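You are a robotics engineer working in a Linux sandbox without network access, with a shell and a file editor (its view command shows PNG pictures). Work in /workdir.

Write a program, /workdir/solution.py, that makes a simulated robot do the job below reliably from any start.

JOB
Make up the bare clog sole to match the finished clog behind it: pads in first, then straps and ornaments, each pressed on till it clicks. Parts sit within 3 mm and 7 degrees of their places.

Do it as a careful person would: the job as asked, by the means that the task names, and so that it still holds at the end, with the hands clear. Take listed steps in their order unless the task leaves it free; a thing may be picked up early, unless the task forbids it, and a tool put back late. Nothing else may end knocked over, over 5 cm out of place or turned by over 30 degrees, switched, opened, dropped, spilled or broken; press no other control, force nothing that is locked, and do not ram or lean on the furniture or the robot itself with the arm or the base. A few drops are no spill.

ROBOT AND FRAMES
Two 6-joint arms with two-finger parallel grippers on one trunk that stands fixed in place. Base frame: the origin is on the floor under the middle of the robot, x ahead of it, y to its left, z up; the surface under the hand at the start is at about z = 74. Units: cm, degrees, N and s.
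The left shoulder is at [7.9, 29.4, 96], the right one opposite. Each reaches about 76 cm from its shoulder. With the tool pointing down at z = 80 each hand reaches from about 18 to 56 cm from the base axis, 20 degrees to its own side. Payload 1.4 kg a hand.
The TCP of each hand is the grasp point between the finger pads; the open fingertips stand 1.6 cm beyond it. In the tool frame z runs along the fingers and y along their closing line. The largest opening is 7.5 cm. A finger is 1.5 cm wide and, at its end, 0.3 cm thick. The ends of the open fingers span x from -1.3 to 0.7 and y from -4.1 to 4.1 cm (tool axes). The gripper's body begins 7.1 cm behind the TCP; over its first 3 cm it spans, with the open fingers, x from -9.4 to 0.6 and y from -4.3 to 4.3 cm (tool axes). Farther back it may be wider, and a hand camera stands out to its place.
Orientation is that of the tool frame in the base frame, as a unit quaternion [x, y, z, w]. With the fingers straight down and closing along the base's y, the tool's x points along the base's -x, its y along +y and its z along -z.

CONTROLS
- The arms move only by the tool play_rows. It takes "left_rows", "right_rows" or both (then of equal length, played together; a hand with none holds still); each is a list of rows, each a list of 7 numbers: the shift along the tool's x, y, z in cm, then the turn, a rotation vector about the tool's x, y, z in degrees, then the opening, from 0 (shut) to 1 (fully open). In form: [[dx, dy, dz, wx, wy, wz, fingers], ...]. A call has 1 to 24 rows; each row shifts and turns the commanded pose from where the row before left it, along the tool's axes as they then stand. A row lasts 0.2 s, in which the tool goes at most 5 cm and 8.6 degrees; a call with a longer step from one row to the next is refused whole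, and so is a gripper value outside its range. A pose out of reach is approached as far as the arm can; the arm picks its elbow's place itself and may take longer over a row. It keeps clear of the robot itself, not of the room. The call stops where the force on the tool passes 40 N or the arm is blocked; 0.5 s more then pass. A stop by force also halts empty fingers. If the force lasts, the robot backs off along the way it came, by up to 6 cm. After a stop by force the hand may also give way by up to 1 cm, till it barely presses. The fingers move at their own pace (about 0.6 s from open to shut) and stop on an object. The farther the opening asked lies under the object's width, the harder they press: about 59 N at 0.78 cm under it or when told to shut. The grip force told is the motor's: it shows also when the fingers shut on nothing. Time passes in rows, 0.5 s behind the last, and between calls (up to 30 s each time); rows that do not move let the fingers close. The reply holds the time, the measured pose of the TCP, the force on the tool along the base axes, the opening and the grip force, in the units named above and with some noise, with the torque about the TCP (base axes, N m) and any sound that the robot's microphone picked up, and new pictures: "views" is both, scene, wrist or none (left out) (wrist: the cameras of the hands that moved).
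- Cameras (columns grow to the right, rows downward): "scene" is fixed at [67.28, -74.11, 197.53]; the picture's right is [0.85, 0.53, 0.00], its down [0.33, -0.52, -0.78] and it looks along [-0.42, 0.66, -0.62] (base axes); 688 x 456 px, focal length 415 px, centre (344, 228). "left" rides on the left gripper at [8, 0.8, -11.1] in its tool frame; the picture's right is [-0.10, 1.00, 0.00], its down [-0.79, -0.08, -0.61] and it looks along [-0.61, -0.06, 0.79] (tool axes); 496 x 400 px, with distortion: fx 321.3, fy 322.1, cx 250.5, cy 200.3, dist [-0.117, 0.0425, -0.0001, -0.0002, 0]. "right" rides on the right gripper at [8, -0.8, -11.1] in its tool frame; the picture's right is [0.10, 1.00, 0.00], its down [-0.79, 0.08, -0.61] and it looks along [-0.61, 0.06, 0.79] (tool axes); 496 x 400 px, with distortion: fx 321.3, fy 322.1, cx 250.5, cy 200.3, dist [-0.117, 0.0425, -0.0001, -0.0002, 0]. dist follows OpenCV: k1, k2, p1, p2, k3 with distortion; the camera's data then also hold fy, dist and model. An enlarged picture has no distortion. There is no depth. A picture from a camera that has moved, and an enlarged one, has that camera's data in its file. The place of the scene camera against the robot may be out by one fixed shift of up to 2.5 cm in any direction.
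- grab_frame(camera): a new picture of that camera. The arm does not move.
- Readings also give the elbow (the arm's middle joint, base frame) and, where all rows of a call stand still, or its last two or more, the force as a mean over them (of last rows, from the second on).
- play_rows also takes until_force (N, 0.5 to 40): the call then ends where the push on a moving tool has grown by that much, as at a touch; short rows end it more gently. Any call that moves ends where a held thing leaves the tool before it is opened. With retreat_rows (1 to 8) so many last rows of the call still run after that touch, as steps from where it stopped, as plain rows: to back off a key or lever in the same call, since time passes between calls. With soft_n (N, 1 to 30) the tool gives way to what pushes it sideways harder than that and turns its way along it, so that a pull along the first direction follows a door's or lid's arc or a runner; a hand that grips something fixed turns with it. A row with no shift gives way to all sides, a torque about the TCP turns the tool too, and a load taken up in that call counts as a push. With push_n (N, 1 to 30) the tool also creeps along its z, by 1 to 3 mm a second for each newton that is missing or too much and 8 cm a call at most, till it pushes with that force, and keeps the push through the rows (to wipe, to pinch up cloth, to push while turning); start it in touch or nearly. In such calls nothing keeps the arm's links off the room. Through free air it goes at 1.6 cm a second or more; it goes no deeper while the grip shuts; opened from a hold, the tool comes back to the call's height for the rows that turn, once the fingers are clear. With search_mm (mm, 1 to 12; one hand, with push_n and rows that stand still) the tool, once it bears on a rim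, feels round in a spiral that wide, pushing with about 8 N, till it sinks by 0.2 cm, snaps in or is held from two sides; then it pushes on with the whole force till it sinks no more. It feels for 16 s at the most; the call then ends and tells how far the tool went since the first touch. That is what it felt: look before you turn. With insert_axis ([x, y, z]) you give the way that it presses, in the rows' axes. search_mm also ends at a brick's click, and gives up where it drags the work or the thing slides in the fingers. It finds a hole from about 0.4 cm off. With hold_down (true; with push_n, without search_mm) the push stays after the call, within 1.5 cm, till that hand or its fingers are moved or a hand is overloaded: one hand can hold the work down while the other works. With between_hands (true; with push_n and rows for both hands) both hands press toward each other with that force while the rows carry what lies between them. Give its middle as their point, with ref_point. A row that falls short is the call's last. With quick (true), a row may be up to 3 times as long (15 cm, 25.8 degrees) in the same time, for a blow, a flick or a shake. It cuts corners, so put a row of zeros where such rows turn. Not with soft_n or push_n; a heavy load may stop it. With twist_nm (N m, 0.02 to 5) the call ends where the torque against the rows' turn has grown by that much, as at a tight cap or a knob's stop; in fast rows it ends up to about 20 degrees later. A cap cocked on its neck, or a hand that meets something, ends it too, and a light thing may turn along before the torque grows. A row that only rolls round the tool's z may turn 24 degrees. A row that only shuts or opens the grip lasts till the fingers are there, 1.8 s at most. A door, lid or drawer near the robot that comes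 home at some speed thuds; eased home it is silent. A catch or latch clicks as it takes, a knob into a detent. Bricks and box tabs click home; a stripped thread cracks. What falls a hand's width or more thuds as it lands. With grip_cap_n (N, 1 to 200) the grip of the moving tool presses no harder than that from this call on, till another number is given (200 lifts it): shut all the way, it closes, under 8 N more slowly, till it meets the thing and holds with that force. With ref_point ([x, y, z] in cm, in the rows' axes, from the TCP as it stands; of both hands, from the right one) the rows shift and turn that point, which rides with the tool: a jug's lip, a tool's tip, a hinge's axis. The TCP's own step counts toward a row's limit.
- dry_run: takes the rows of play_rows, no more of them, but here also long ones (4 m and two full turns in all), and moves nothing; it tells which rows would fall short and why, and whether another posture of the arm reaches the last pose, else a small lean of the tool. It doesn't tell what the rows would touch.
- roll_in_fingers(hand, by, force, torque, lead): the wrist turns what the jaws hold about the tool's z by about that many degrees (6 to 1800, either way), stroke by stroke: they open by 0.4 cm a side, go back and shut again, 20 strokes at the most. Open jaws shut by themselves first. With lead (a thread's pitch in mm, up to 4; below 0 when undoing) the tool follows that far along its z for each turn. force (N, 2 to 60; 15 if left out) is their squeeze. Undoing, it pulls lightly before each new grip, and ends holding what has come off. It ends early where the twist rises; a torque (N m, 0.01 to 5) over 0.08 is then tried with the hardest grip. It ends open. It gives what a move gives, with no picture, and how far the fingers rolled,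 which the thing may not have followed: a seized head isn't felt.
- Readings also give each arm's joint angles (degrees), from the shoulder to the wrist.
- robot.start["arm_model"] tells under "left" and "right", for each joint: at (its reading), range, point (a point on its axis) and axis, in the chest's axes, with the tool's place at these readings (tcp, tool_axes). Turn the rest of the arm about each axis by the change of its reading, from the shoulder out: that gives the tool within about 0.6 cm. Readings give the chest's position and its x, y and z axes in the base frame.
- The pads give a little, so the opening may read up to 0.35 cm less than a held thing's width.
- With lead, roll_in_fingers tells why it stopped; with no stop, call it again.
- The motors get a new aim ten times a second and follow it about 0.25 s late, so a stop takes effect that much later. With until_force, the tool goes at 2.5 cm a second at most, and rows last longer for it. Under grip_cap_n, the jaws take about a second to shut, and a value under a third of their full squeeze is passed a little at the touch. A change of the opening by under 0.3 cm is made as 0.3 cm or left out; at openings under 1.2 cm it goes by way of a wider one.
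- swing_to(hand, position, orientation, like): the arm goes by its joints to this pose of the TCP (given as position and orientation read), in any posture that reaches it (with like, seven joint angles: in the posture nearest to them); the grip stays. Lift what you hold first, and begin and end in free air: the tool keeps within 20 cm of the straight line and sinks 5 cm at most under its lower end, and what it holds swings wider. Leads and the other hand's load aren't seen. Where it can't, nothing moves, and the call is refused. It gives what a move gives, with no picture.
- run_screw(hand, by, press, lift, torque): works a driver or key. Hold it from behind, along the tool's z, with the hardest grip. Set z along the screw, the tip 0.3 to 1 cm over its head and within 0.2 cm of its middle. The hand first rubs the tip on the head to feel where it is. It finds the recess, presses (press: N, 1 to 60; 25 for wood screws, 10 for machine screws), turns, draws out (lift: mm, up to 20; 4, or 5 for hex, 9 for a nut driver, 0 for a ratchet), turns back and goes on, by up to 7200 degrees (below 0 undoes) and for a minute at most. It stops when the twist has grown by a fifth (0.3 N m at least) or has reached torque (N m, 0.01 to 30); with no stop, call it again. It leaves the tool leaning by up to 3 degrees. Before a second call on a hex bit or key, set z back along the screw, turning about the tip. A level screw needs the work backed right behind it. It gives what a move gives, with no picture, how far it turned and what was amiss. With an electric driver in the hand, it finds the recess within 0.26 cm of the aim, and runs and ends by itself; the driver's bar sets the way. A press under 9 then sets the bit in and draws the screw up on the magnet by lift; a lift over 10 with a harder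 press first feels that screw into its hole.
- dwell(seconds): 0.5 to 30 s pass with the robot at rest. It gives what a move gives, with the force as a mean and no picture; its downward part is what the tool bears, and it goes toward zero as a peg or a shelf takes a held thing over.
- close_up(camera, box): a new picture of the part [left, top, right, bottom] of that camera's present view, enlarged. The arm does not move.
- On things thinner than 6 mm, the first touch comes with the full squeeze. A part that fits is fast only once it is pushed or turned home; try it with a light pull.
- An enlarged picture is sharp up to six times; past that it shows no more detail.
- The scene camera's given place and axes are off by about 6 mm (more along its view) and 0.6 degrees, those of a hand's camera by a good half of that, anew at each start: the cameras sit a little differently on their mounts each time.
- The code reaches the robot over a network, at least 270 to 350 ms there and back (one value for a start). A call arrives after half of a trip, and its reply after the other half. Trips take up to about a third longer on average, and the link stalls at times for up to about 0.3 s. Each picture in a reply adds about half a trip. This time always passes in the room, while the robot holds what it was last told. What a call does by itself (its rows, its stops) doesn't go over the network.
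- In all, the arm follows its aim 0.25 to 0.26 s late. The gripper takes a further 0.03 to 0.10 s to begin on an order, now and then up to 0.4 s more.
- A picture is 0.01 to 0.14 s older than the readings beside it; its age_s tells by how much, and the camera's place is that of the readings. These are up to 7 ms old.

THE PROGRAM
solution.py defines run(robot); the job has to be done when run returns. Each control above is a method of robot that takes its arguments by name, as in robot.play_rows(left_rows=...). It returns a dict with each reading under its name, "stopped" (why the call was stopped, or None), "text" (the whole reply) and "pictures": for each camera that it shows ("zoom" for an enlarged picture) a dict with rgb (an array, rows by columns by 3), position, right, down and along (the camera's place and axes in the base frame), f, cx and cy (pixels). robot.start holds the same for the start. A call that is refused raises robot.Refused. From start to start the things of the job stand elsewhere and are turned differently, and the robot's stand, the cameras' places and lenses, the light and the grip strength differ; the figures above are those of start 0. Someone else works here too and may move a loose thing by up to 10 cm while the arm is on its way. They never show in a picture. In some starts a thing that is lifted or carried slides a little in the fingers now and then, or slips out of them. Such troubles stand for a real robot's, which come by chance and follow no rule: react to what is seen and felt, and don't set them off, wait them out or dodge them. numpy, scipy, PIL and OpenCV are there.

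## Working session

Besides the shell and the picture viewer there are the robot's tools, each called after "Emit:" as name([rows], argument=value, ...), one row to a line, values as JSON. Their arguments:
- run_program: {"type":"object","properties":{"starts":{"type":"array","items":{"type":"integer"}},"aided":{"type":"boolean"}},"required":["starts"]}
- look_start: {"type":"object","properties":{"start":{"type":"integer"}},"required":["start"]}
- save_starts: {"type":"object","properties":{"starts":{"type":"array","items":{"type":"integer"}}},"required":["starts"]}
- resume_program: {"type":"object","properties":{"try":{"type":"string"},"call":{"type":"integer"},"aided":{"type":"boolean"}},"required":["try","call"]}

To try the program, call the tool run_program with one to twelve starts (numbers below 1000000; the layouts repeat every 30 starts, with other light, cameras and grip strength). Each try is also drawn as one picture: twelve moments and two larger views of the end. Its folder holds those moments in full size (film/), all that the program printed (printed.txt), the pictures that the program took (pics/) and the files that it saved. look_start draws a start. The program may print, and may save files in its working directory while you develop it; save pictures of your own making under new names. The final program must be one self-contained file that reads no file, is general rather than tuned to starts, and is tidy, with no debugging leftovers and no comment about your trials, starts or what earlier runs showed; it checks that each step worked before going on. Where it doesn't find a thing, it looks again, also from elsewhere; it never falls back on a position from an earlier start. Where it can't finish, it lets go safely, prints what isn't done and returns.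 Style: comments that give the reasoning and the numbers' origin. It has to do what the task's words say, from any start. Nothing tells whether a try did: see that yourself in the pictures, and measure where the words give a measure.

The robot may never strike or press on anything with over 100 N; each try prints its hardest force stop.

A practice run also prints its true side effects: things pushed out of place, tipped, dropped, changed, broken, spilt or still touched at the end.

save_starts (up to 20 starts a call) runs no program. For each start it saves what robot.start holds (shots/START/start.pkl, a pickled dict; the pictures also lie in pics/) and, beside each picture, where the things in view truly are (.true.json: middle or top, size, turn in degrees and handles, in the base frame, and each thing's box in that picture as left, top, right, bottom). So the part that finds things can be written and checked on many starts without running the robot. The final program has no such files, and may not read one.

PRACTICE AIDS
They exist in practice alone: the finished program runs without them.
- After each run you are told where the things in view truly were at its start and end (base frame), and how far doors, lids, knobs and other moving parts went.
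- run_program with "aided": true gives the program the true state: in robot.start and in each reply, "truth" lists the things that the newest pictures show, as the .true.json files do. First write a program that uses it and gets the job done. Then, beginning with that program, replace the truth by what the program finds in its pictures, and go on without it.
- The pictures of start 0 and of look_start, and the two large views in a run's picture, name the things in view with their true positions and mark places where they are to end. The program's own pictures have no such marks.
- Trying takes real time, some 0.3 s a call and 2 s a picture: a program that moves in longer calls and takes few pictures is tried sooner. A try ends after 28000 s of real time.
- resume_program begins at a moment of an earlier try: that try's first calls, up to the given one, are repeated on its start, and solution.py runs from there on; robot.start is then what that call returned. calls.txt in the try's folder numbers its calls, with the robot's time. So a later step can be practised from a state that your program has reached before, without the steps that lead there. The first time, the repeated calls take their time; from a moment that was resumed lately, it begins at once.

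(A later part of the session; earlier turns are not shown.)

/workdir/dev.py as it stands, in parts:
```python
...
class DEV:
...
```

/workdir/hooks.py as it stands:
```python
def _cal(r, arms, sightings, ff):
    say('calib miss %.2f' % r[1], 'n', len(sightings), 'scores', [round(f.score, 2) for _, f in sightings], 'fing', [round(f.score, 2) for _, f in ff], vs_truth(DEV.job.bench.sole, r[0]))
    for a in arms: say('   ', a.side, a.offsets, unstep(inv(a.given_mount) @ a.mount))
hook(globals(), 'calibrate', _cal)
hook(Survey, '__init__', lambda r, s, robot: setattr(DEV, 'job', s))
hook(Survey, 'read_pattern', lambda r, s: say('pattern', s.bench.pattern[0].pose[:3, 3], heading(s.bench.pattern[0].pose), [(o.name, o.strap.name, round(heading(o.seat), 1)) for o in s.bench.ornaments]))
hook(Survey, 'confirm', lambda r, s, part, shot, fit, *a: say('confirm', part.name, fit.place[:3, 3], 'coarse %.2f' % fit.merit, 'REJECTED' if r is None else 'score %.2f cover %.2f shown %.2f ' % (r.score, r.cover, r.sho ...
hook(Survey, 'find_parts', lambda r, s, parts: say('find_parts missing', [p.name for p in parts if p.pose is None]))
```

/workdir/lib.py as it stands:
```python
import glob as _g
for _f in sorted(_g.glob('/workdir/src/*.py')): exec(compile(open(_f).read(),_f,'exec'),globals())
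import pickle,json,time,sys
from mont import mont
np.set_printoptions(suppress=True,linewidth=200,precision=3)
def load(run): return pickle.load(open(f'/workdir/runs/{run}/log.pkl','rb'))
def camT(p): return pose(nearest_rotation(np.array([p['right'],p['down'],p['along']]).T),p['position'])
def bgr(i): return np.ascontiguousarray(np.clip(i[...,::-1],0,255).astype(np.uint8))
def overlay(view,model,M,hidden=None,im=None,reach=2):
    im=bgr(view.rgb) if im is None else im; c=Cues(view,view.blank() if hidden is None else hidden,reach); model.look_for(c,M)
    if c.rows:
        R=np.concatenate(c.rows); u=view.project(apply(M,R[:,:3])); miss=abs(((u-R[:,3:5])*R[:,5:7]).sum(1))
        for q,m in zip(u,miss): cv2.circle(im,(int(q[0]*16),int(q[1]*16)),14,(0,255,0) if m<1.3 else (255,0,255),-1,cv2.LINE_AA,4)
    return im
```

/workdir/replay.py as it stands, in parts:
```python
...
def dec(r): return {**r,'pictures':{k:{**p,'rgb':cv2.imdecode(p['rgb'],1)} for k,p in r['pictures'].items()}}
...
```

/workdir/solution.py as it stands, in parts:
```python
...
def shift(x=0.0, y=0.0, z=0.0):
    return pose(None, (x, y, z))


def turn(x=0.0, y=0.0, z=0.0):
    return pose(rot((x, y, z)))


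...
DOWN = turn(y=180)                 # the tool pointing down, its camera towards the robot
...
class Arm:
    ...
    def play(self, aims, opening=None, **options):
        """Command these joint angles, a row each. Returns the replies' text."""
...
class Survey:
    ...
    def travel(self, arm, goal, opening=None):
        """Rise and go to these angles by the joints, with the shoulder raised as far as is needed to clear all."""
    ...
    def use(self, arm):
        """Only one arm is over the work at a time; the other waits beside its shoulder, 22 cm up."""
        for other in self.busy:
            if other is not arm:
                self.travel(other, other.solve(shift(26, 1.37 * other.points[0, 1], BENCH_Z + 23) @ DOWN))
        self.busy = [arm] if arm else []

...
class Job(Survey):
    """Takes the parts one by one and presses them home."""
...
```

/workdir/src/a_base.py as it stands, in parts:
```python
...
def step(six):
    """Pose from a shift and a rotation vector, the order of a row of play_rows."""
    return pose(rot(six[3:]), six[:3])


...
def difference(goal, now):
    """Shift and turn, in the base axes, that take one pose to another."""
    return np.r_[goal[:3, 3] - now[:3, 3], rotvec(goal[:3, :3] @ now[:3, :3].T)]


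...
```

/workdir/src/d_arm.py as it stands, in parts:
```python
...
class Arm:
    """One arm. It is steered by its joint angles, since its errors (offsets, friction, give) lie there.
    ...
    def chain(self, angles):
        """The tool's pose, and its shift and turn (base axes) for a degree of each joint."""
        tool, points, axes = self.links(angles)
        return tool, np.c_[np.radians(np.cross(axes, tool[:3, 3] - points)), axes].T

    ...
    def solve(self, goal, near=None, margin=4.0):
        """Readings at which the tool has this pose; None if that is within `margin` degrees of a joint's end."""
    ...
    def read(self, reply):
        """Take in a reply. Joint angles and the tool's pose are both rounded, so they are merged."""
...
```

```bash
cd /workdir && grep -v "stops so far" runs/014_start3/log.txt | cut -c1-170 | sed -n '128,200p' | grep -v "sole score\|by readings"; python3 - <<'E'
import pickle
R=pickle.load(open('runs/014_start3/replies.pkl','rb'))
import collections
print(collections.Counter(k for _,_,r in R for k in r))
print(R[126][2]['text'])
for n,(nm,kw,r) in enumerate(R):
    for k in r:
        if 'sound' in k or 'heard' in k: print(n,k,r[k])
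E
```

```text
[216 276s]   hover [ 0.32  0.24  0.79  0.28 -0.7  -0.24]
[217 279s]   down 0.1 [ 0.01 -0.06  1.02 -0.12 -0.1  -0.17] [-6.6  2.5 -0.5]
[218 280s]   down -0.1 [-0.02 -0.04  0.42 -0.25  0.04 -0.03] [-5.3  0.9  0.3]
[219 281s]   down -0.3 [-0.03 -0.07  0.49 -0.28  0.06 -0.03] [-8.3  2.1 -1.3]
[220 282s]   down -0.5 [ 0.1  -0.18  0.59 -0.28  0.06  0.17] [-0.6 -0.5  0.3]
[221 283s]   push 2 [ 0.2  -0.11  0.33 -0.07 -0.05  0.23] [-0.9  0.5  0.7] 1.93
[222 284s]   push 4 [ 0.19 -0.06 -0.09  0.19 -0.11  0.22] [-2.8  0.9  1.3] 1.93
[223 286s]   push 7 [ 0.24 -0.01 -0.39  0.41 -0.25  0.02] [-6.   1.3  4.4] 1.93
[224 287s]   push 10 [ 0.23 -0.02 -0.45  0.28 -0.19  0.02] [ 2.9 -1.6  8.7] 1.93
[225 288s]   push 14 [ 0.24 -0.01 -0.47  0.33 -0.21  0.02] [-3.5  0.5 11.2] 1.93
[226 290s]    TEXT heard: snap
[226 290s]   push 18 [ 0.19  0.05 -0.63  0.49 -0.11 -0.  ] [-4.7 -0.8 15.8] 1.93
[227 291s]   push 22 [ 0.13 -0.01 -0.77  0.55 -0.05  0.04] [-1.9 -0.8 17.6] 1.92
[228 292s]   push 26 [ 0.24  0.22 -0.97  0.89 -0.21  0.04] [ 2.  -2.6 22.9] 1.92
[229 293s]   push 30 [ 0.27  0.28 -1.02  1.   -0.27  0.04] [ 0.  -0.8 26.5] 1.92
[232 295s] held red strap score 0.39 n 66 change [-0.08 -0.3  -0.12  1.63  2.33 -1.96] gap 1.92
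[232 295s]   after [-0.35 -0.46 -0.57  1.81  2.84 -2.06]
[234 299s] move blue strap left True tilt 1
[238 304s] confirm blue strap [36.16 25.83 73.8 ] coarse 0.66 score 0.70 cover 0.83 shown 1.00 vs truth [ 0.89  0.14 -0.18] yaw 92.9/-87.0 tilt 0
[241 306s] confirm blue strap [36.08 25.88 73.92] coarse 0.87 score 0.72 cover 0.83 shown 1.00 vs truth [ 0.86  0.16 -0.15] yaw 93.0/-87.0 tilt 0
[248 316s] gripped blue strap gap 1.92 of 2.0 moved [ 0.06  0.07  0.03  0.52 -0.21 -0.04]
[251 318s] held blue strap score 0.68 n 115 change [-0.1  -0.18  0.08 -3.33  1.44 -0.25] gap 1.92
[251 318s] SETBACK it is out of reach
[285 370s] confirm blue strap [20.24 10.42 74.01] coarse 0.52 REJECTED
[297 390s] find_parts missing ['blue strap']
[297 390s] EXC Traceback (most recent call last):
  File "solution.py", line 1528, in run
    try: _run(Rec(robot))
         ~~~~^^^^^^^^^^^^
  File "solution.py", line 1463, in run
    move = planner.next_move(part)
  File "solution.py", line 1106, in next_move
    if lean(part.pose) < 45:
       ~~~~^^^^^^^^^^^
  File "solution.py", line 79, in lean
    return np.degrees(np.arccos(np.clip(matrix[2, 2], -1, 1)))
                                        ~~~~~~^^^^^^
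TypeError: 'NoneType' object is not subscriptable
Counter({'stopped': 298, 'text': 298, 'truth': 298, 'pictures': 298, 'time_s': 178, 'left_position': 178, 'left_orientation': 178, 'left_wrist_force': 178, 'left_wrist_torque': 178, 'left_grip_width': 178, 'left_finger_force': 178, 'left_joint angles': 178, 'left_elbow': 178, 'right_position': 178, 'right_orientation': 178, 'right_wrist_force': 178, 'right_wrist_torque': 178, 'right_grip_width': 178, 'right_finger_force': 178, 'right_joint angles': 178, 'right_elbow': 178, 'chest position': 178, 'chest axes': 178, "left joints allow a turn about the tool's z of": 158, 'taken': 79, 'stops so far': 74, "right joints allow a turn about the tool's z of": 19, 'left_mean force': 10, 'right_mean force': 10, '2.30 times; it has an f, cx and cy of its own': 6, '2.32 times; it has an f, cx and cy of its own': 5, '1.88 times; it has an f, cx and cy of its own': 2, '2.22 times; it has an f, cx and cy of its own': 2, '1.91 times; it has an f, cx and cy of its own': 2, 'arm_model': 1, '1.85 times; it has an f, cx and cy of its own': 1, '1.84 times; it has an f, cx and cy of its own': 1, '3.77 times; it has an f, cx and cy of its own': 1, '3.37 times; it has an f, cx and cy of its own': 1, '4.40 times; it has an f, cx and cy of its own': 1, '4.74 times; it has an f, cx and cy of its own': 1, '4.48 times; it has an f, cx and cy of its own': 1, '3.95 times; it has an f, cx and cy of its own': 1, '2.61 times; it has an f, cx and cy of its own': 1, '1.87 times; it has an f, cx and cy of its own': 1, '1.21 times; it has an f, cx and cy of its own': 1, '1.66 times; it has an f, cx and cy of its own': 1, '2.31 times; it has an f, cx and cy of its own': 1, '1.98 times; it has an f, cx and cy of its own': 1, '1.59 times; it has an f, cx and cy of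 its own': 1, 'stopped in row 2 (left hand)': 1, '1.64 times; it has an f, cx and cy of its own': 1, '1.28 times; it has an f, cx and cy of its own': 1, '1.89 times; it has an f, cx and cy of its own': 1, '1.90 times; it has an f, cx and cy of its own': 1, '1.92 times; it has an f, cx and cy of its own': 1, 'heard': 1, '1.82 times; it has an f, cx and cy of its own': 1, '1.57 times; it has an f, cx and cy of its own': 1, '2.25 times; it has an f, cx and cy of its own': 1, '3.46 times; it has an f, cx and cy of its own': 1})
time_s: 173.5
left_position: [50.38, 12.86, 78.45]
left_orientation: [0.636, 0.771, -0.037, -0.025]
left_wrist_force: [-0.8, 0.9, 29.1]
left_wrist_torque: [0.1, -0.15, -0.06]
left_grip_width: 0.0
left_finger_force: 41.7
left_joint angles: [24.3, 69.0, 0.0, 41.8, 73.2, 86.6, -54.9]
left_elbow: [30.3, 19.1, 105.5]
right_position: [24.56, -40.78, 97.45]
right_orientation: [0.038, 0.999, -0.012, -0.019]
right_wrist_force: [0.6, -0.3, 0.1]
right_wrist_torque: [0.01, 0.01, 0.02]
right_grip_width: 7.45
right_finger_force: 0.2
right_joint angles: [-24.5, -2.4, 0.0, 108.6, 75.3, 92.1, -20.2]
right_elbow: [6.8, -30.39, 122.39]
left joints allow a turn about the tool's z of: [60.0, -180.0]
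chest position: [-0.04, -0.01, 96.0]
chest axes: [[1.0, 0.0, 0.0005], [0.0, 1.0, 0.0001], [-0.0005, -0.0001, 1.0]]
226 heard snap
```

View /workdir/runs/014_start3/film.png

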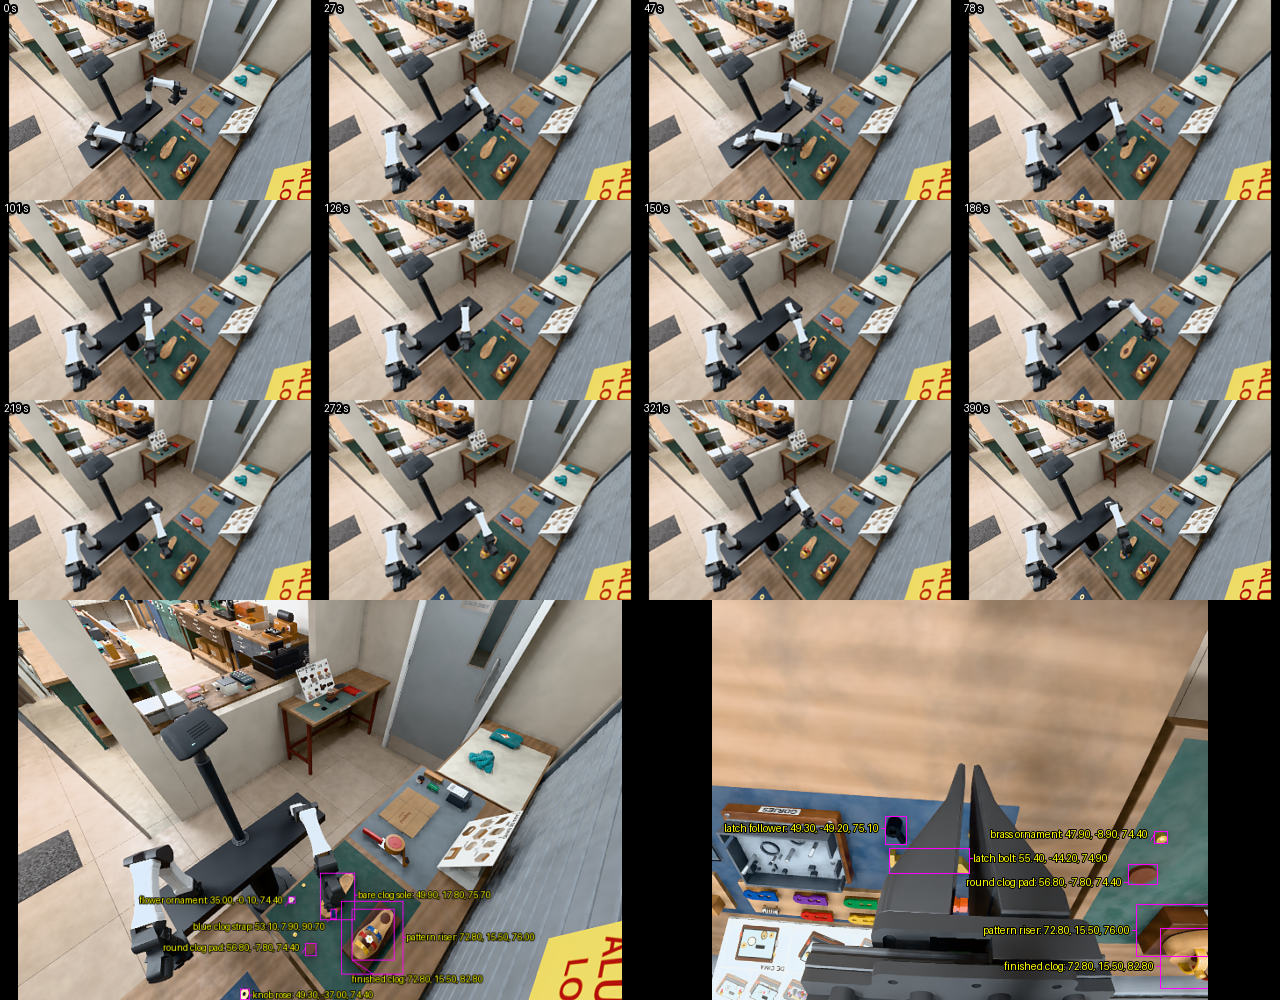

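```bash
cd /workdir && python3 - <<'E'
import pickle
R=pickle.load(open('runs/014_start3/replies.pkl','rb'))
last={}
for n,(nm,kw,r) in enumerate(R):
    for t in r['truth'] or []:
        if t['name'] in('long clog pad','yellow clog strap','red clog strap','bare clog sole'):
            v=(t['centre'],t['yaw'],t['tilt'],t['foot_top_z'])
            if last.get(t['name'])!=v: print(n,t['name'],v)
            last[t['name']]=v
E
python3 replay.py 014_start3 87 90 91 109 110 153 154 179 198 206 207 232
```

```text
0 bare clog sole ([49.9, 17.8, 75.7], -83.0, 0, [74.0, 77.4])
0 long clog pad ([45.8, 0.1, 74.4], -92.0, 0, [74.0, 74.8])
0 yellow clog strap ([54.4, 34.9, 76.2], -85.0, 0, [74.0, 78.4])
0 red clog strap ([52.9, 44.4, 76.8], -85.0, 0, [74.0, 79.5])
64 long clog pad ([41.0, 4.1, 74.4], -91.0, 0, [74.0, 74.8])
65 long clog pad ([38.3, 6.4, 74.4], -91.0, 0, [74.0, 74.8])
79 long clog pad ([38.4, 6.5, 74.4], -92.0, 0, [74.0, 74.8])
80 long clog pad ([38.3, 6.6, 76.6], -92.0, 0, [76.2, 77.1])
81 long clog pad ([38.3, 6.6, 76.7], -92.0, 0, [76.2, 77.1])
83 long clog pad ([38.2, 6.3, 86.4], -91.0, 1, [86.0, 86.8])
84 long clog pad ([51.8, 12.3, 86.3], -83.0, 5, [85.6, 87.0])
86 long clog pad ([51.4, 12.6, 81.3], -83.0, 1, [80.8, 81.7])
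88 long clog pad ([51.1, 12.4, 79.4], -83.0, 1, [78.9, 79.8])
89 long clog pad ([50.6, 12.6, 78.0], -83.0, 1, [77.6, 78.5])
90 long clog pad ([50.7, 12.6, 78.0], -83.0, 1, [77.6, 78.5])
92 long clog pad ([50.7, 12.8, 78.0], -83.0, 1, [77.5, 78.4])
95 long clog pad ([50.4, 12.8, 77.8], -84.0, 2, [77.3, 78.3])
97 long clog pad ([50.4, 12.9, 77.8], -84.0, 2, [77.3, 78.3])
98 long clog pad ([50.5, 12.7, 78.1], -82.0, 2, [77.6, 78.6])
101 long clog pad ([51.1, 12.5, 78.2], -83.0, 1, [77.7, 78.7])
102 long clog pad ([50.7, 12.8, 77.6], -83.0, 1, [77.1, 78.1])
104 long clog pad ([50.6, 12.7, 77.6], -83.0, 1, [77.1, 78.1])
107 long clog pad ([50.6, 12.7, 77.6], -82.0, 1, [77.1, 78.1])
111 long clog pad ([50.7, 12.7, 77.2], -82.0, 0, [76.8, 77.6])
142 yellow clog strap ([54.4, 34.9, 76.2], -85.0, 1, [74.0, 78.5])
143 yellow clog strap ([54.3, 34.9, 78.4], -85.0, 1, [76.1, 80.6])
144 yellow clog strap ([54.3, 34.9, 78.4], -85.0, 1, [76.2, 80.7])
146 yellow clog strap ([52.2, 34.7, 88.1], -86.0, 1, [85.9, 90.3])
147 yellow clog strap ([49.6, 8.8, 88.2], -84.0, 2, [85.9, 90.6])
149 yellow clog strap ([51.4, 9.2, 82.7], -83.0, 2, [80.4, 85.1])
150 yellow clog strap ([51.3, 9.2, 82.6], -83.0, 2, [80.2, 84.9])
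151 yellow clog strap ([51.5, 9.2, 81.2], -83.0, 3, [78.8, 83.6])
152 yellow clog strap ([51.3, 9.2, 80.2], -83.0, 2, [77.8, 82.5])
155 yellow clog strap ([50.9, 9.1, 79.8], -83.0, 1, [77.5, 82.1])
158 yellow clog strap ([51.2, 9.4, 79.9], -83.0, 2, [77.5, 82.2])
161 yellow clog strap ([51.4, 9.2, 80.0], -83.0, 2, [77.7, 82.3])
164 yellow clog strap ([51.4, 9.3, 79.7], -83.0, 2, [77.4, 82.1])
165 yellow clog strap ([51.3, 9.2, 79.7], -83.0, 2, [77.4, 82.0])
166 yellow clog strap ([51.3, 9.2, 79.7], -83.0, 2, [77.4, 82.1])
169 yellow clog strap ([51.4, 9.2, 79.6], -83.0, 0, [77.4, 81.9])
170 yellow clog strap ([51.4, 9.2, 79.6], -83.0, 0, [77.4, 81.8])
177 yellow clog strap ([51.5, 9.2, 79.6], -83.0, 0, [77.4, 81.8])
180 yellow clog strap ([51.4, 9.3, 79.6], -83.0, 0, [77.4, 81.8])
181 yellow clog strap ([51.1, 9.6, 78.9], -83.0, 9, [76.5, 81.3])
182 yellow clog strap ([51.2, 9.3, 78.8], -83.0, 0, [76.5, 81.0])
183 yellow clog strap ([51.2, 9.3, 78.7], -83.0, 0, [76.5, 81.0])
195 red clog strap ([52.8, 44.6, 76.8], -85.0, 4, [74.0, 79.7])
196 red clog strap ([52.2, 44.4, 78.5], -84.0, 4, [75.5, 81.4])
198 red clog strap ([52.2, 44.4, 78.5], -84.0, 4, [75.6, 81.4])
199 red clog strap ([50.7, 44.1, 87.8], -84.0, 4, [84.8, 90.8])
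200 red clog strap ([49.7, 12.9, 88.7], -84.0, 4, [85.7, 91.6])
201 red clog strap ([49.7, 12.9, 88.7], -84.0, 4, [85.8, 91.6])
202 red clog strap ([50.4, 13.2, 82.4], -83.0, 4, [79.4, 85.3])
204 red clog strap ([50.5, 13.2, 81.1], -83.0, 4, [78.2, 84.1])
205 red clog strap ([50.5, 13.2, 80.2], -83.0, 4, [77.3, 83.1])
208 red clog strap ([50.3, 13.2, 80.4], -83.0, 4, [77.5, 83.4])
209 red clog strap ([50.3, 13.2, 80.5], -83.0, 4, [77.6, 83.4])
211 red clog strap ([50.6, 13.2, 80.5], -83.0, 5, [77.6, 83.5])
214 red clog strap ([50.1, 13.4, 80.4], -82.0, 5, [77.4, 83.3])
215 red clog strap ([50.1, 13.3, 80.3], -82.0, 5, [77.4, 83.3])
217 red clog strap ([50.4, 13.1, 80.7], -82.0, 6, [77.7, 83.6])
218 red clog strap ([50.5, 13.0, 80.1], -82.0, 6, [77.2, 83.0])
219 red clog strap ([50.5, 13.1, 80.1], -82.0, 6, [77.3, 83.0])
220 red clog strap ([50.5, 13.2, 80.2], -82.0, 6, [77.3, 83.1])
221 red clog strap ([50.5, 13.3, 80.0], -82.0, 5, [77.1, 82.9])
222 red clog strap ([50.5, 13.2, 79.5], -82.0, 5, [76.6, 82.4])
223 red clog strap ([50.5, 13.2, 79.3], -82.0, 5, [76.4, 82.2])
226 red clog strap ([50.5, 13.2, 79.2], -82.0, 3, [76.4, 82.0])
227 red clog strap ([50.5, 13.1, 79.2], -82.0, 1, [76.4, 82.0])
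230 yellow clog strap ([51.2, 9.3, 78.8], -83.0, 0, [76.5, 81.0])
233 yellow clog strap ([51.2, 9.3, 78.7], -83.0, 0, [76.5, 81.0])
233 red clog strap ([50.5, 13.0, 79.2], -82.0, 0, [76.4, 81.9])
```

View /workdir/v/a.png

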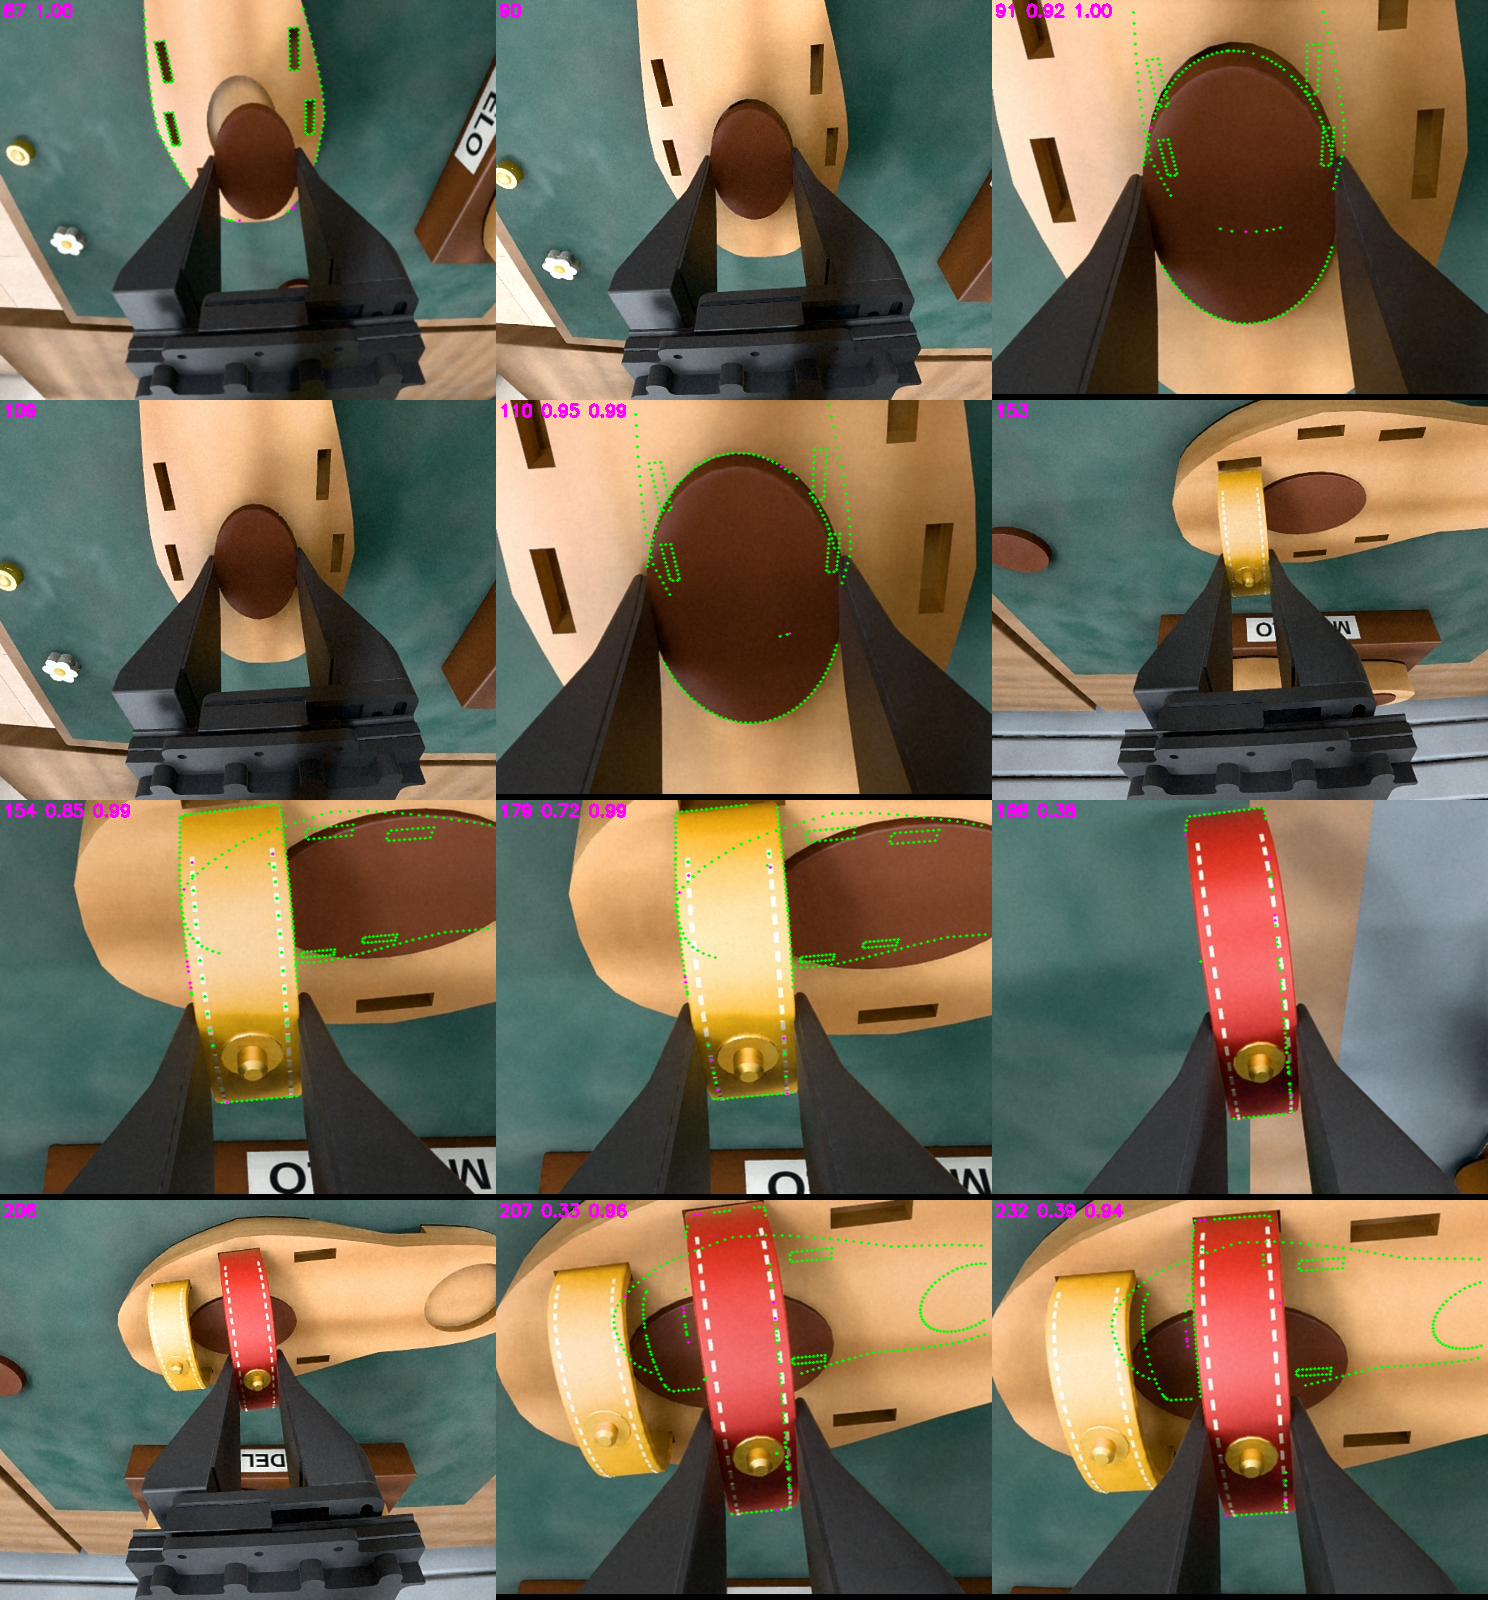

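```bash
cd /workdir && cat > t25.py <<'E'
from replay import *
run=sys.argv[1]; s=sys.argv[2]; lo,hi=int(sys.argv[3]),int(sys.argv[4])
R=pickle.load(open(f'runs/{run}/replies.pkl','rb'))
class F: start=dec(R[0][2])
a=Arm(F,s); cmd=a.chain(a.q)[0]; qc=a.q; np.set_printoptions(precision=2,formatter={'float':'{:5.2f}'.format})
for n,(nm,kw,r) in enumerate(R):
    if nm=='play_rows' and s+'_rows' in kw:
        q0,qc0=a.q,qc
        for row in kw[s+'_rows']: cmd=cmd@step(row[:6])
        a.read(r); 
        for _ in range(8):
            t,J=a.chain(qc); d=np.linalg.solve(J,difference(cmd,t)); qc=qc+d*min(1,20/abs(d).max())
        if lo<=n<=hi: print(n,len(kw[s+'_rows']),'dcmd',qc-qc0,'dq',a.q-q0,'lead',qc-a.q, '%.1f %.1f'%tuple(np.linalg.norm(difference(cmd,a.chain(a.q)[0]).reshape(2,3),axis=1)))
        if r['stopped']: cmd=a.chain(a.q)[0]; qc=a.q
E
python3 t25.py 014_start3 left 86 126 | cut -c1-200;  python3 t25.py 014_start3 left 149 176
```

```text
86 3 dcmd [ 0.83  3.39  5.78 -5.56  1.18  0.93] dq [ 0.21  3.68  4.49 -4.67  0.50  0.30] lead [ 0.63 -0.39  2.25 -1.20  0.45  0.51] 0.8 0.8
88 3 dcmd [-0.03  1.24  3.17 -3.16 -1.53 -0.68] dq [ 0.13  0.23  4.00 -3.63 -0.46 -0.08] lead [ 0.46  0.62  1.43 -0.73 -0.61 -0.09] 1.3 1.5
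89 3 dcmd [-0.82  0.30  1.56 -1.36 -0.04  0.13] dq [-0.11  0.58  1.97 -1.53 -0.25 -0.00] lead [-0.25  0.34  1.01 -0.56 -0.40  0.04] 0.8 0.9
92 1 dcmd [-0.04 -1.59  0.18 -0.05  1.22  0.39] dq [-0.15 -0.07  0.22 -0.32  0.18  0.00] lead [-0.14 -1.17  0.98 -0.30  0.64  0.43] 0.7 1.0
95 1 dcmd [ 0.10 -0.02  0.08  0.83 -1.67 -1.54] dq [-0.02 -0.20  0.79  0.16 -0.45 -1.10] lead [-0.01 -1.00  0.28  0.38 -0.58 -0.01] 0.7 0.7
98 1 dcmd [-0.27  1.12 -1.71  0.40 -0.03  1.77] dq [-0.02  0.10 -0.84  0.31 -0.02  1.43] lead [-0.27  0.03 -0.58  0.47 -0.58  0.33] 0.2 0.8
101 1 dcmd [-0.04  0.64 -0.05 -1.17  0.25 -1.23] dq [-0.05  0.59 -1.51  0.09 -0.15 -0.55] lead [-0.25  0.08  0.87 -0.79 -0.18 -0.35] 0.5 0.3
102 2 dcmd [ 0.05 -1.32  1.13 -0.36  0.99  0.70] dq [-0.10 -0.65  2.67 -1.50  0.08  0.15] lead [-0.10 -0.59 -0.67  0.34  0.73  0.20] 0.9 1.2
103 1 dcmd [ 0.78  1.53 -0.61  0.48 -0.00 -0.63] dq [ 0.14  0.05 -0.01  0.00  0.17 -0.19] lead [ 0.54  0.89 -1.28  0.83  0.56 -0.24] 0.3 1.1
104 1 dcmd [-0.22  0.11  0.23 -0.35 -0.90  0.85] dq [ 0.03  0.01 -0.02  0.00 -0.10  0.23] lead [ 0.29  0.99 -1.03  0.48 -0.24  0.38] 0.5 0.5
105 2 dcmd [ 0.00  0.67  0.32 -0.29 -0.36 -0.01] dq [ 0.00 -0.03  0.22 -0.14 -0.05  0.00] lead [ 0.29  1.69 -0.93  0.32 -0.55  0.37] 1.1 1.2
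106 2 dcmd [ 0.00  0.67  0.32 -0.29 -0.36 -0.01] dq [ 0.00  0.09 -0.22  0.09 -0.04  0.00] lead [ 0.29  2.27 -0.39 -0.06 -0.87  0.36] 1.8 2.0
107 2 dcmd [ 0.00  1.00  0.48 -0.44 -0.54 -0.01] dq [ 0.00  0.38 -0.54  0.34 -0.03  0.22] lead [ 0.29  2.89  0.64 -0.84 -1.39  0.13] 2.8 3.0
108 3 dcmd [-0.00 -2.34 -1.12  1.03  1.27  0.03] dq [ 0.00  0.16 -0.60  0.42  0.00  0.07] lead [ 0.29  0.39  0.12 -0.22 -0.12  0.09] 0.5 0.4
111 3 dcmd [-0.00 -0.00  0.00  0.00 -0.00 -0.00] dq [ 0.00  0.00 -0.02  0.07  0.00  0.04] lead [ 0.29  0.39  0.14 -0.29 -0.12  0.06] 0.5 0.3
112 3 dcmd [ 0.00 -2.17 -3.57  4.52  0.00 -0.00] dq [ 0.00  0.35 -4.78  4.71  0.00  0.00] lead [ 0.29 -2.13  1.35 -0.48 -0.12  0.06] 1.2 1.3
113 1 dcmd [ 0.63  2.37 -1.52  0.49 -0.07  0.78] dq [ 0.31  0.18 -1.10  0.52  0.00  0.23] lead [ 0.61  0.06  0.93 -0.50 -0.20  0.61] 0.8 0.5
114 3 dcmd [ 0.00  0.00 -0.00  0.00  0.00  0.00] dq [ 0.01  0.00  0.00  0.00  0.00  0.00] lead [ 0.60  0.06  0.93 -0.51 -0.20  0.61] 0.8 0.5
115 3 dcmd [ 0.02  0.27  2.67 -2.87 -0.07  0.07] dq [ 0.24 -0.40  3.42 -3.18  0.00  0.16] lead [ 0.38  0.73  0.18 -0.20 -0.27  0.53] 0.8 0.8
116 2 dcmd [-0.95  0.70 -1.24  0.85 -0.08 -0.32] dq [-0.03  0.00 -0.08  0.02  0.00  0.00] lead [-0.53  1.43 -0.98  0.63 -0.35  0.21] 0.9 1.4
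117 2 dcmd [ 0.00  0.14  0.42 -1.39 -0.07 -0.32] dq [-0.11  1.07 -1.35  0.06  0.00  0.03] lead [-0.43  0.50  0.78 -0.82 -0.42 -0.14] 0.8 0.7
118 2 dcmd [ 0.00  0.67  0.32 -0.29 -0.38 -0.01] dq [ 0.00  0.23  0.67 -0.85 -0.29 -0.01] lead [-0.43  0.94  0.44 -0.27 -0.51 -0.13] 1.1 1.3
119 2 dcmd [ 0.00  0.67  0.32 -0.29 -0.38 -0.01] dq [-0.03  0.20 -0.31  0.18 -0.08 -0.02] lead [-0.40  1.41  1.07 -0.74 -0.80 -0.12] 1.7 1.9
120 2 dcmd [-0.00  1.01  0.49 -0.44 -0.57 -0.01] dq [ 0.00 -0.08  0.31 -0.14 -0.01  0.00] lead [-0.40  2.50  1.24 -1.04 -1.36 -0.13] 2.7 3.0
121 2 dcmd [ 0.00  1.01  0.49 -0.44 -0.57 -0.01] dq [-0.00 -0.08  0.20 -0.13 -0.11  0.00] lead [-0.40  3.60  1.52 -1.36 -1.82 -0.15] 3.8 4.2
122 2 dcmd [ 0.00  1.35  0.65 -0.59 -0.75 -0.02] dq [ 0.00 -0.07  0.28 -0.14  0.00  0.00] lead [-0.40  5.01  1.88 -1.81 -2.57 -0.16] 5.2 5.7
123 2 dcmd [ 0.00  1.35  0.65 -0.59 -0.75 -0.02] dq [ 0.00  0.00  0.09 -0.01 -0.02 -0.00] lead [-0.40  6.36  2.44 -2.39 -3.31 -0.17] 6.6 7.2
124 2 dcmd [ 0.00  1.35  0.65 -0.59 -0.75 -0.02] dq [-0.01 -0.27  0.72 -0.50  0.00  0.00] lead [-0.39  7.98  2.36 -2.48 -4.06 -0.19] 8.0 8.9
125 2 dcmd [ 0.00  1.35  0.65 -0.59 -0.75 -0.02] dq [ 0.00  0.52 -0.71  0.71 -0.05  0.00] lead [-0.39  8.81  3.72 -3.78 -4.76 -0.21] 9.3 10.0
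126 2 dcmd [-0.00  1.35  0.65 -0.59 -0.75 -0.02] dq [ 0.00  0.31  0.07  0.03 -0.00  0.00] lead [-0.39  9.85  4.30 -4.39 -5.51 -0.22] 10.5 11.2
149 3 dcmd [-1.88  5.24  4.53 -9.90 -1.43 -1.96] dq [-1.27  5.21  3.15 -8.61 -0.46 -0.69] lead [-0.16  0.52  1.26 -0.84 -0.34 -0.53] 1.1 1.1
151 3 dcmd [ 0.79  0.71  2.02 -2.96  1.48  1.04] dq [ 0.02  0.37  2.79 -3.42  0.23  0.16] lead [ 0.61  0.86  0.49 -0.37  0.91  0.35] 1.0 1.2
152 3 dcmd [ 0.09  0.74  0.84 -1.11  0.05  0.00] dq [ 0.26  0.57  1.23 -1.37  0.44  0.00] lead [ 0.44  1.03  0.10 -0.12  0.51  0.35] 1.0 1.1
155 1 dcmd [-0.87  0.21 -0.85  1.00 -1.48 -0.35] dq [-0.10  0.51 -0.11  0.39 -0.91 -0.09] lead [-0.34  0.73 -0.64  0.49 -0.06  0.09] 0.4 0.7
158 1 dcmd [-0.05  0.14 -0.41  0.15  1.55  0.41] dq [-0.10  0.37 -0.79  0.43  0.68  0.12] lead [-0.29  0.50 -0.26  0.21  0.81  0.38] 0.6 1.2
161 1 dcmd [ 0.36 -1.20  0.35 -0.73 -1.32 -0.33] dq [ 0.00  0.02 -0.52  0.00 -0.31  0.00] lead [ 0.07 -0.73  0.62 -0.52 -0.20  0.04] 0.4 0.7
164 1 dcmd [ 0.43 -0.33  1.09 -0.69  1.26 -0.44] dq [ 0.11  0.00  0.68 -0.66  0.51  0.00] lead [ 0.40 -1.06  1.02 -0.55  0.54 -0.40] 0.5 1.1
165 1 dcmd [-0.41  0.12  0.24 -0.36 -1.18 -0.24] dq [ 0.00 -0.04  0.13 -0.16 -0.30 -0.18] lead [-0.02 -0.90  1.13 -0.75 -0.34 -0.46] 0.3 0.7
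166 1 dcmd [-0.35  0.47  0.24 -0.36  0.00  0.92] dq [-0.07 -0.20  0.51 -0.40 -0.13  0.00] lead [-0.29 -0.23  0.85 -0.71 -0.21  0.46] 0.2 0.8
167 2 dcmd [ 0.18  1.19  0.23 -0.36  0.44  0.00] dq [ 0.00  0.07 -0.10  0.00  0.03  0.00] lead [-0.11  0.89  1.18 -1.07  0.20  0.46] 1.3 1.1
168 2 dcmd [ 0.00  0.70  0.39  0.30 -0.06  0.00] dq [ 0.00  0.00  0.05  0.00  0.00  0.00] lead [-0.11  1.59  1.53 -0.77  0.14  0.46] 2.2 2.4
169 2 dcmd [-0.00  0.70  0.39  0.30 -0.06  0.00] dq [ 0.00  0.00  0.35 -0.50  0.11  0.00] lead [-0.11  2.29  1.57  0.03 -0.03  0.46] 2.9 3.9
170 2 dcmd [-0.00  1.05  0.59  0.45 -0.09  0.00] dq [ 0.00  0.08 -0.09  0.01  0.00  0.01] lead [-0.11  3.26  2.24  0.46 -0.12  0.46] 4.3 5.9
171 2 dcmd [ 0.00  1.05  0.59  0.45 -0.09  0.00] dq [-0.02  0.00  0.08  0.00  0.00  0.01] lead [-0.09  4.30  2.75  0.91 -0.21  0.45] 5.6 7.9
172 2 dcmd [ 0.00  1.40  0.78  0.60 -0.12  0.00] dq [ 0.00  0.00  0.12  0.01  0.00  0.00] lead [-0.09  5.70  3.42  1.50 -0.33  0.45] 7.3 10.6
173 2 dcmd [-0.00  1.40  0.78  0.60 -0.12  0.00] dq [ 0.00  0.08 -0.03  0.06  0.00  0.00] lead [-0.09  7.02  4.23  2.03 -0.45  0.45] 8.9 13.2
174 2 dcmd [ 0.00  1.40  0.78  0.60 -0.12  0.00] dq [ 0.00  0.12  0.19  0.19  0.05  0.02] lead [-0.09  8.29  4.82  2.44 -0.61  0.43] 10.4 15.5
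175 2 dcmd [ 0.00  1.40  0.78  0.60 -0.12  0.00] dq [ 0.00  0.48  0.02  0.12  0.03  0.00] lead [-0.09  9.21  5.59  2.92 -0.76  0.43] 11.7 17.7
176 2 dcmd [ 0.00  1.40  0.78  0.60 -0.12  0.00] dq [ 0.00 -0.58 -0.67 -0.16  0.00  0.00] lead [-0.09 11.19  7.04  3.67 -0.88  0.43] 14.3 21.9
```

```bash
cd /workdir && cat > x1.py <<'E'
def _run(robot):
    job = Job(robot); arm = job.left; job.bench.ceiling = 80
    job.use(arm)
    for place, tilt in (((50, 12, 90), 12), ((40, 18, 90), 0)):
        q = arm.solve(shift(*place) @ turn(z=-20) @ turn(y=-tilt) @ DOWN)
        def home():
            job.travel(arm, q, 2); arm.play([arm.aim] * 2)
        def rows(tag, rws, n, **kw):
            for i in range(n):
                r = robot.play_rows(left_rows=[list(w) + [2 / 7.5] for w in rws], **kw); DEV.replies[-1][2]['tag'] = tag
        def sync():
            r = DEV.replies[-1][2]; arm.read(r)
            r = robot.swing_to(hand='left', position=r['left_position'], orientation=r['left_orientation']); DEV.replies[-1][2]['tag'] = 'sync'; arm.read(r); arm.aim = arm.q
        home()
        rows('tiny', [(0, 0, .001, 0, 0, 0)], 10)
        rows('z.02', [(0, 0, .02, 0, 0, 0)], 12)
        rows('z.1', [(0, 0, .1, 0, 0, 0)], 12)
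        sync(); home()
        rows('z.05x4', [(0, 0, .05, 0, 0, 0)] * 4, 10)
        rows('until', [(0, 0, .1, 0, 0, 0)], 10, until_force=30)
        sync(); home()
        rows('soft', [(0, 0, .1, 0, 0, 0)], 10, soft_n=30)
        rows('z.3+0', [(0, 0, .3, 0, 0, 0), (0,) * 6, (0,) * 6], 8)
        sync(); home()
        r = DEV.replies[-1][2]; p = np.array(r['left_position']); o = r['left_orientation']
        for i in range(16):
            robot.swing_to(hand='left', position=[float(k) for k in p - (0, 0, .1 * i)], orientation=o); DEV.replies[-1][2]['tag'] = 'swing'
        sync()
E
cat src/*.py dev.py x1.py > solution.py
```

```text
(no output)
```

Emit:
run_program(starts=[3])

```text
start 3: the program ran to its end; ended at 238 s after 201 calls; force stops 0; side effects: none; picture: runs/015_start3/film.png
truly, at the start (base frame, cm): bare clog sole middle [49.9, 17.8, 75.7], turned -83.0 degrees; round clog pad middle [56.8, -7.8, 74.4], turned -98.0 degrees; long clog pad middle [45.8, 0.1, 74.4], turned -92.0 degrees; yellow clog strap middle [54.4, 34.9, 76.2], turned -85.0 degrees; brass ornament middle [34.2, 9.1, 74.4], turned -104.0 degrees; red clog strap middle [52.9, 44.4, 76.8], turned -85.0 degrees; flower ornament middle [35.0, -0.1, 74.4], turned -67.0 degrees; blue clog strap middle [35.2, 25.7, 77.4], turned -87.0 degrees; brass ornament middle [47.9, -8.9, 74.4], turned -80.0 degrees; red tape gun middle [50.7, 59.2, 76.9], turned 5.0 degrees; knob rose middle [49.3, -37.0, 74.4], turned -90.0 degrees; small brown carton right bottom flap middle [39.1, 79.5, 74.4], turned to -0.0 degrees (shut 90.0, open 0.0); small brown carton back bottom flap middle [38.7, 83.0, 75.1], turned to 0.0 degrees (shut 90.0, open 0.0)
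truly, at the end (base frame, cm): bare clog sole middle [49.9, 17.8, 75.7], turned -83.0 degrees; round clog pad middle [56.8, -7.8, 74.4], turned -98.0 degrees; long clog pad middle [45.8, 0.1, 74.4], turned -92.0 degrees; yellow clog strap middle [54.4, 34.9, 76.2], turned -85.0 degrees; red clog strap middle [52.9, 44.4, 76.8], turned -85.0 degrees; flower ornament middle [35.0, -0.1, 74.4], turned -67.0 degrees; blue clog strap middle [35.2, 25.7, 77.4], turned -87.0 degrees; brass ornament middle [47.9, -8.9, 74.4], turned -80.0 degrees; keyhole shield middle [48.8, -43.0, 74.4], turned -90.0 degrees; latch follower middle [49.3, -49.2, 75.1], turned -90.0 degrees; knob rose middle [49.3, -37.0, 74.4], turned -90.0 degrees; finished clog middle [72.8, 15.5, 82.8], turned -90.0 degrees; pattern riser middle [72.8, 15.5, 76.0], turned -90.0 degrees; latch bolt middle [55.4, -44.2, 74.9], turned -90.0 degrees; dead bolt middle [61.3, -45.7, 75.2], turned -90.0 degrees
truly, parts that move: small brown carton right bottom flap turns from 90 (shut) to 0 (open) degrees: -0 at the start, -0 to -0 on the way, -0 at the end; small brown carton back bottom flap turns from 90 (shut) to 0 (open) degrees: 0 at the start, 0 to 0 on the way, 0 at the end
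cpu 0
```

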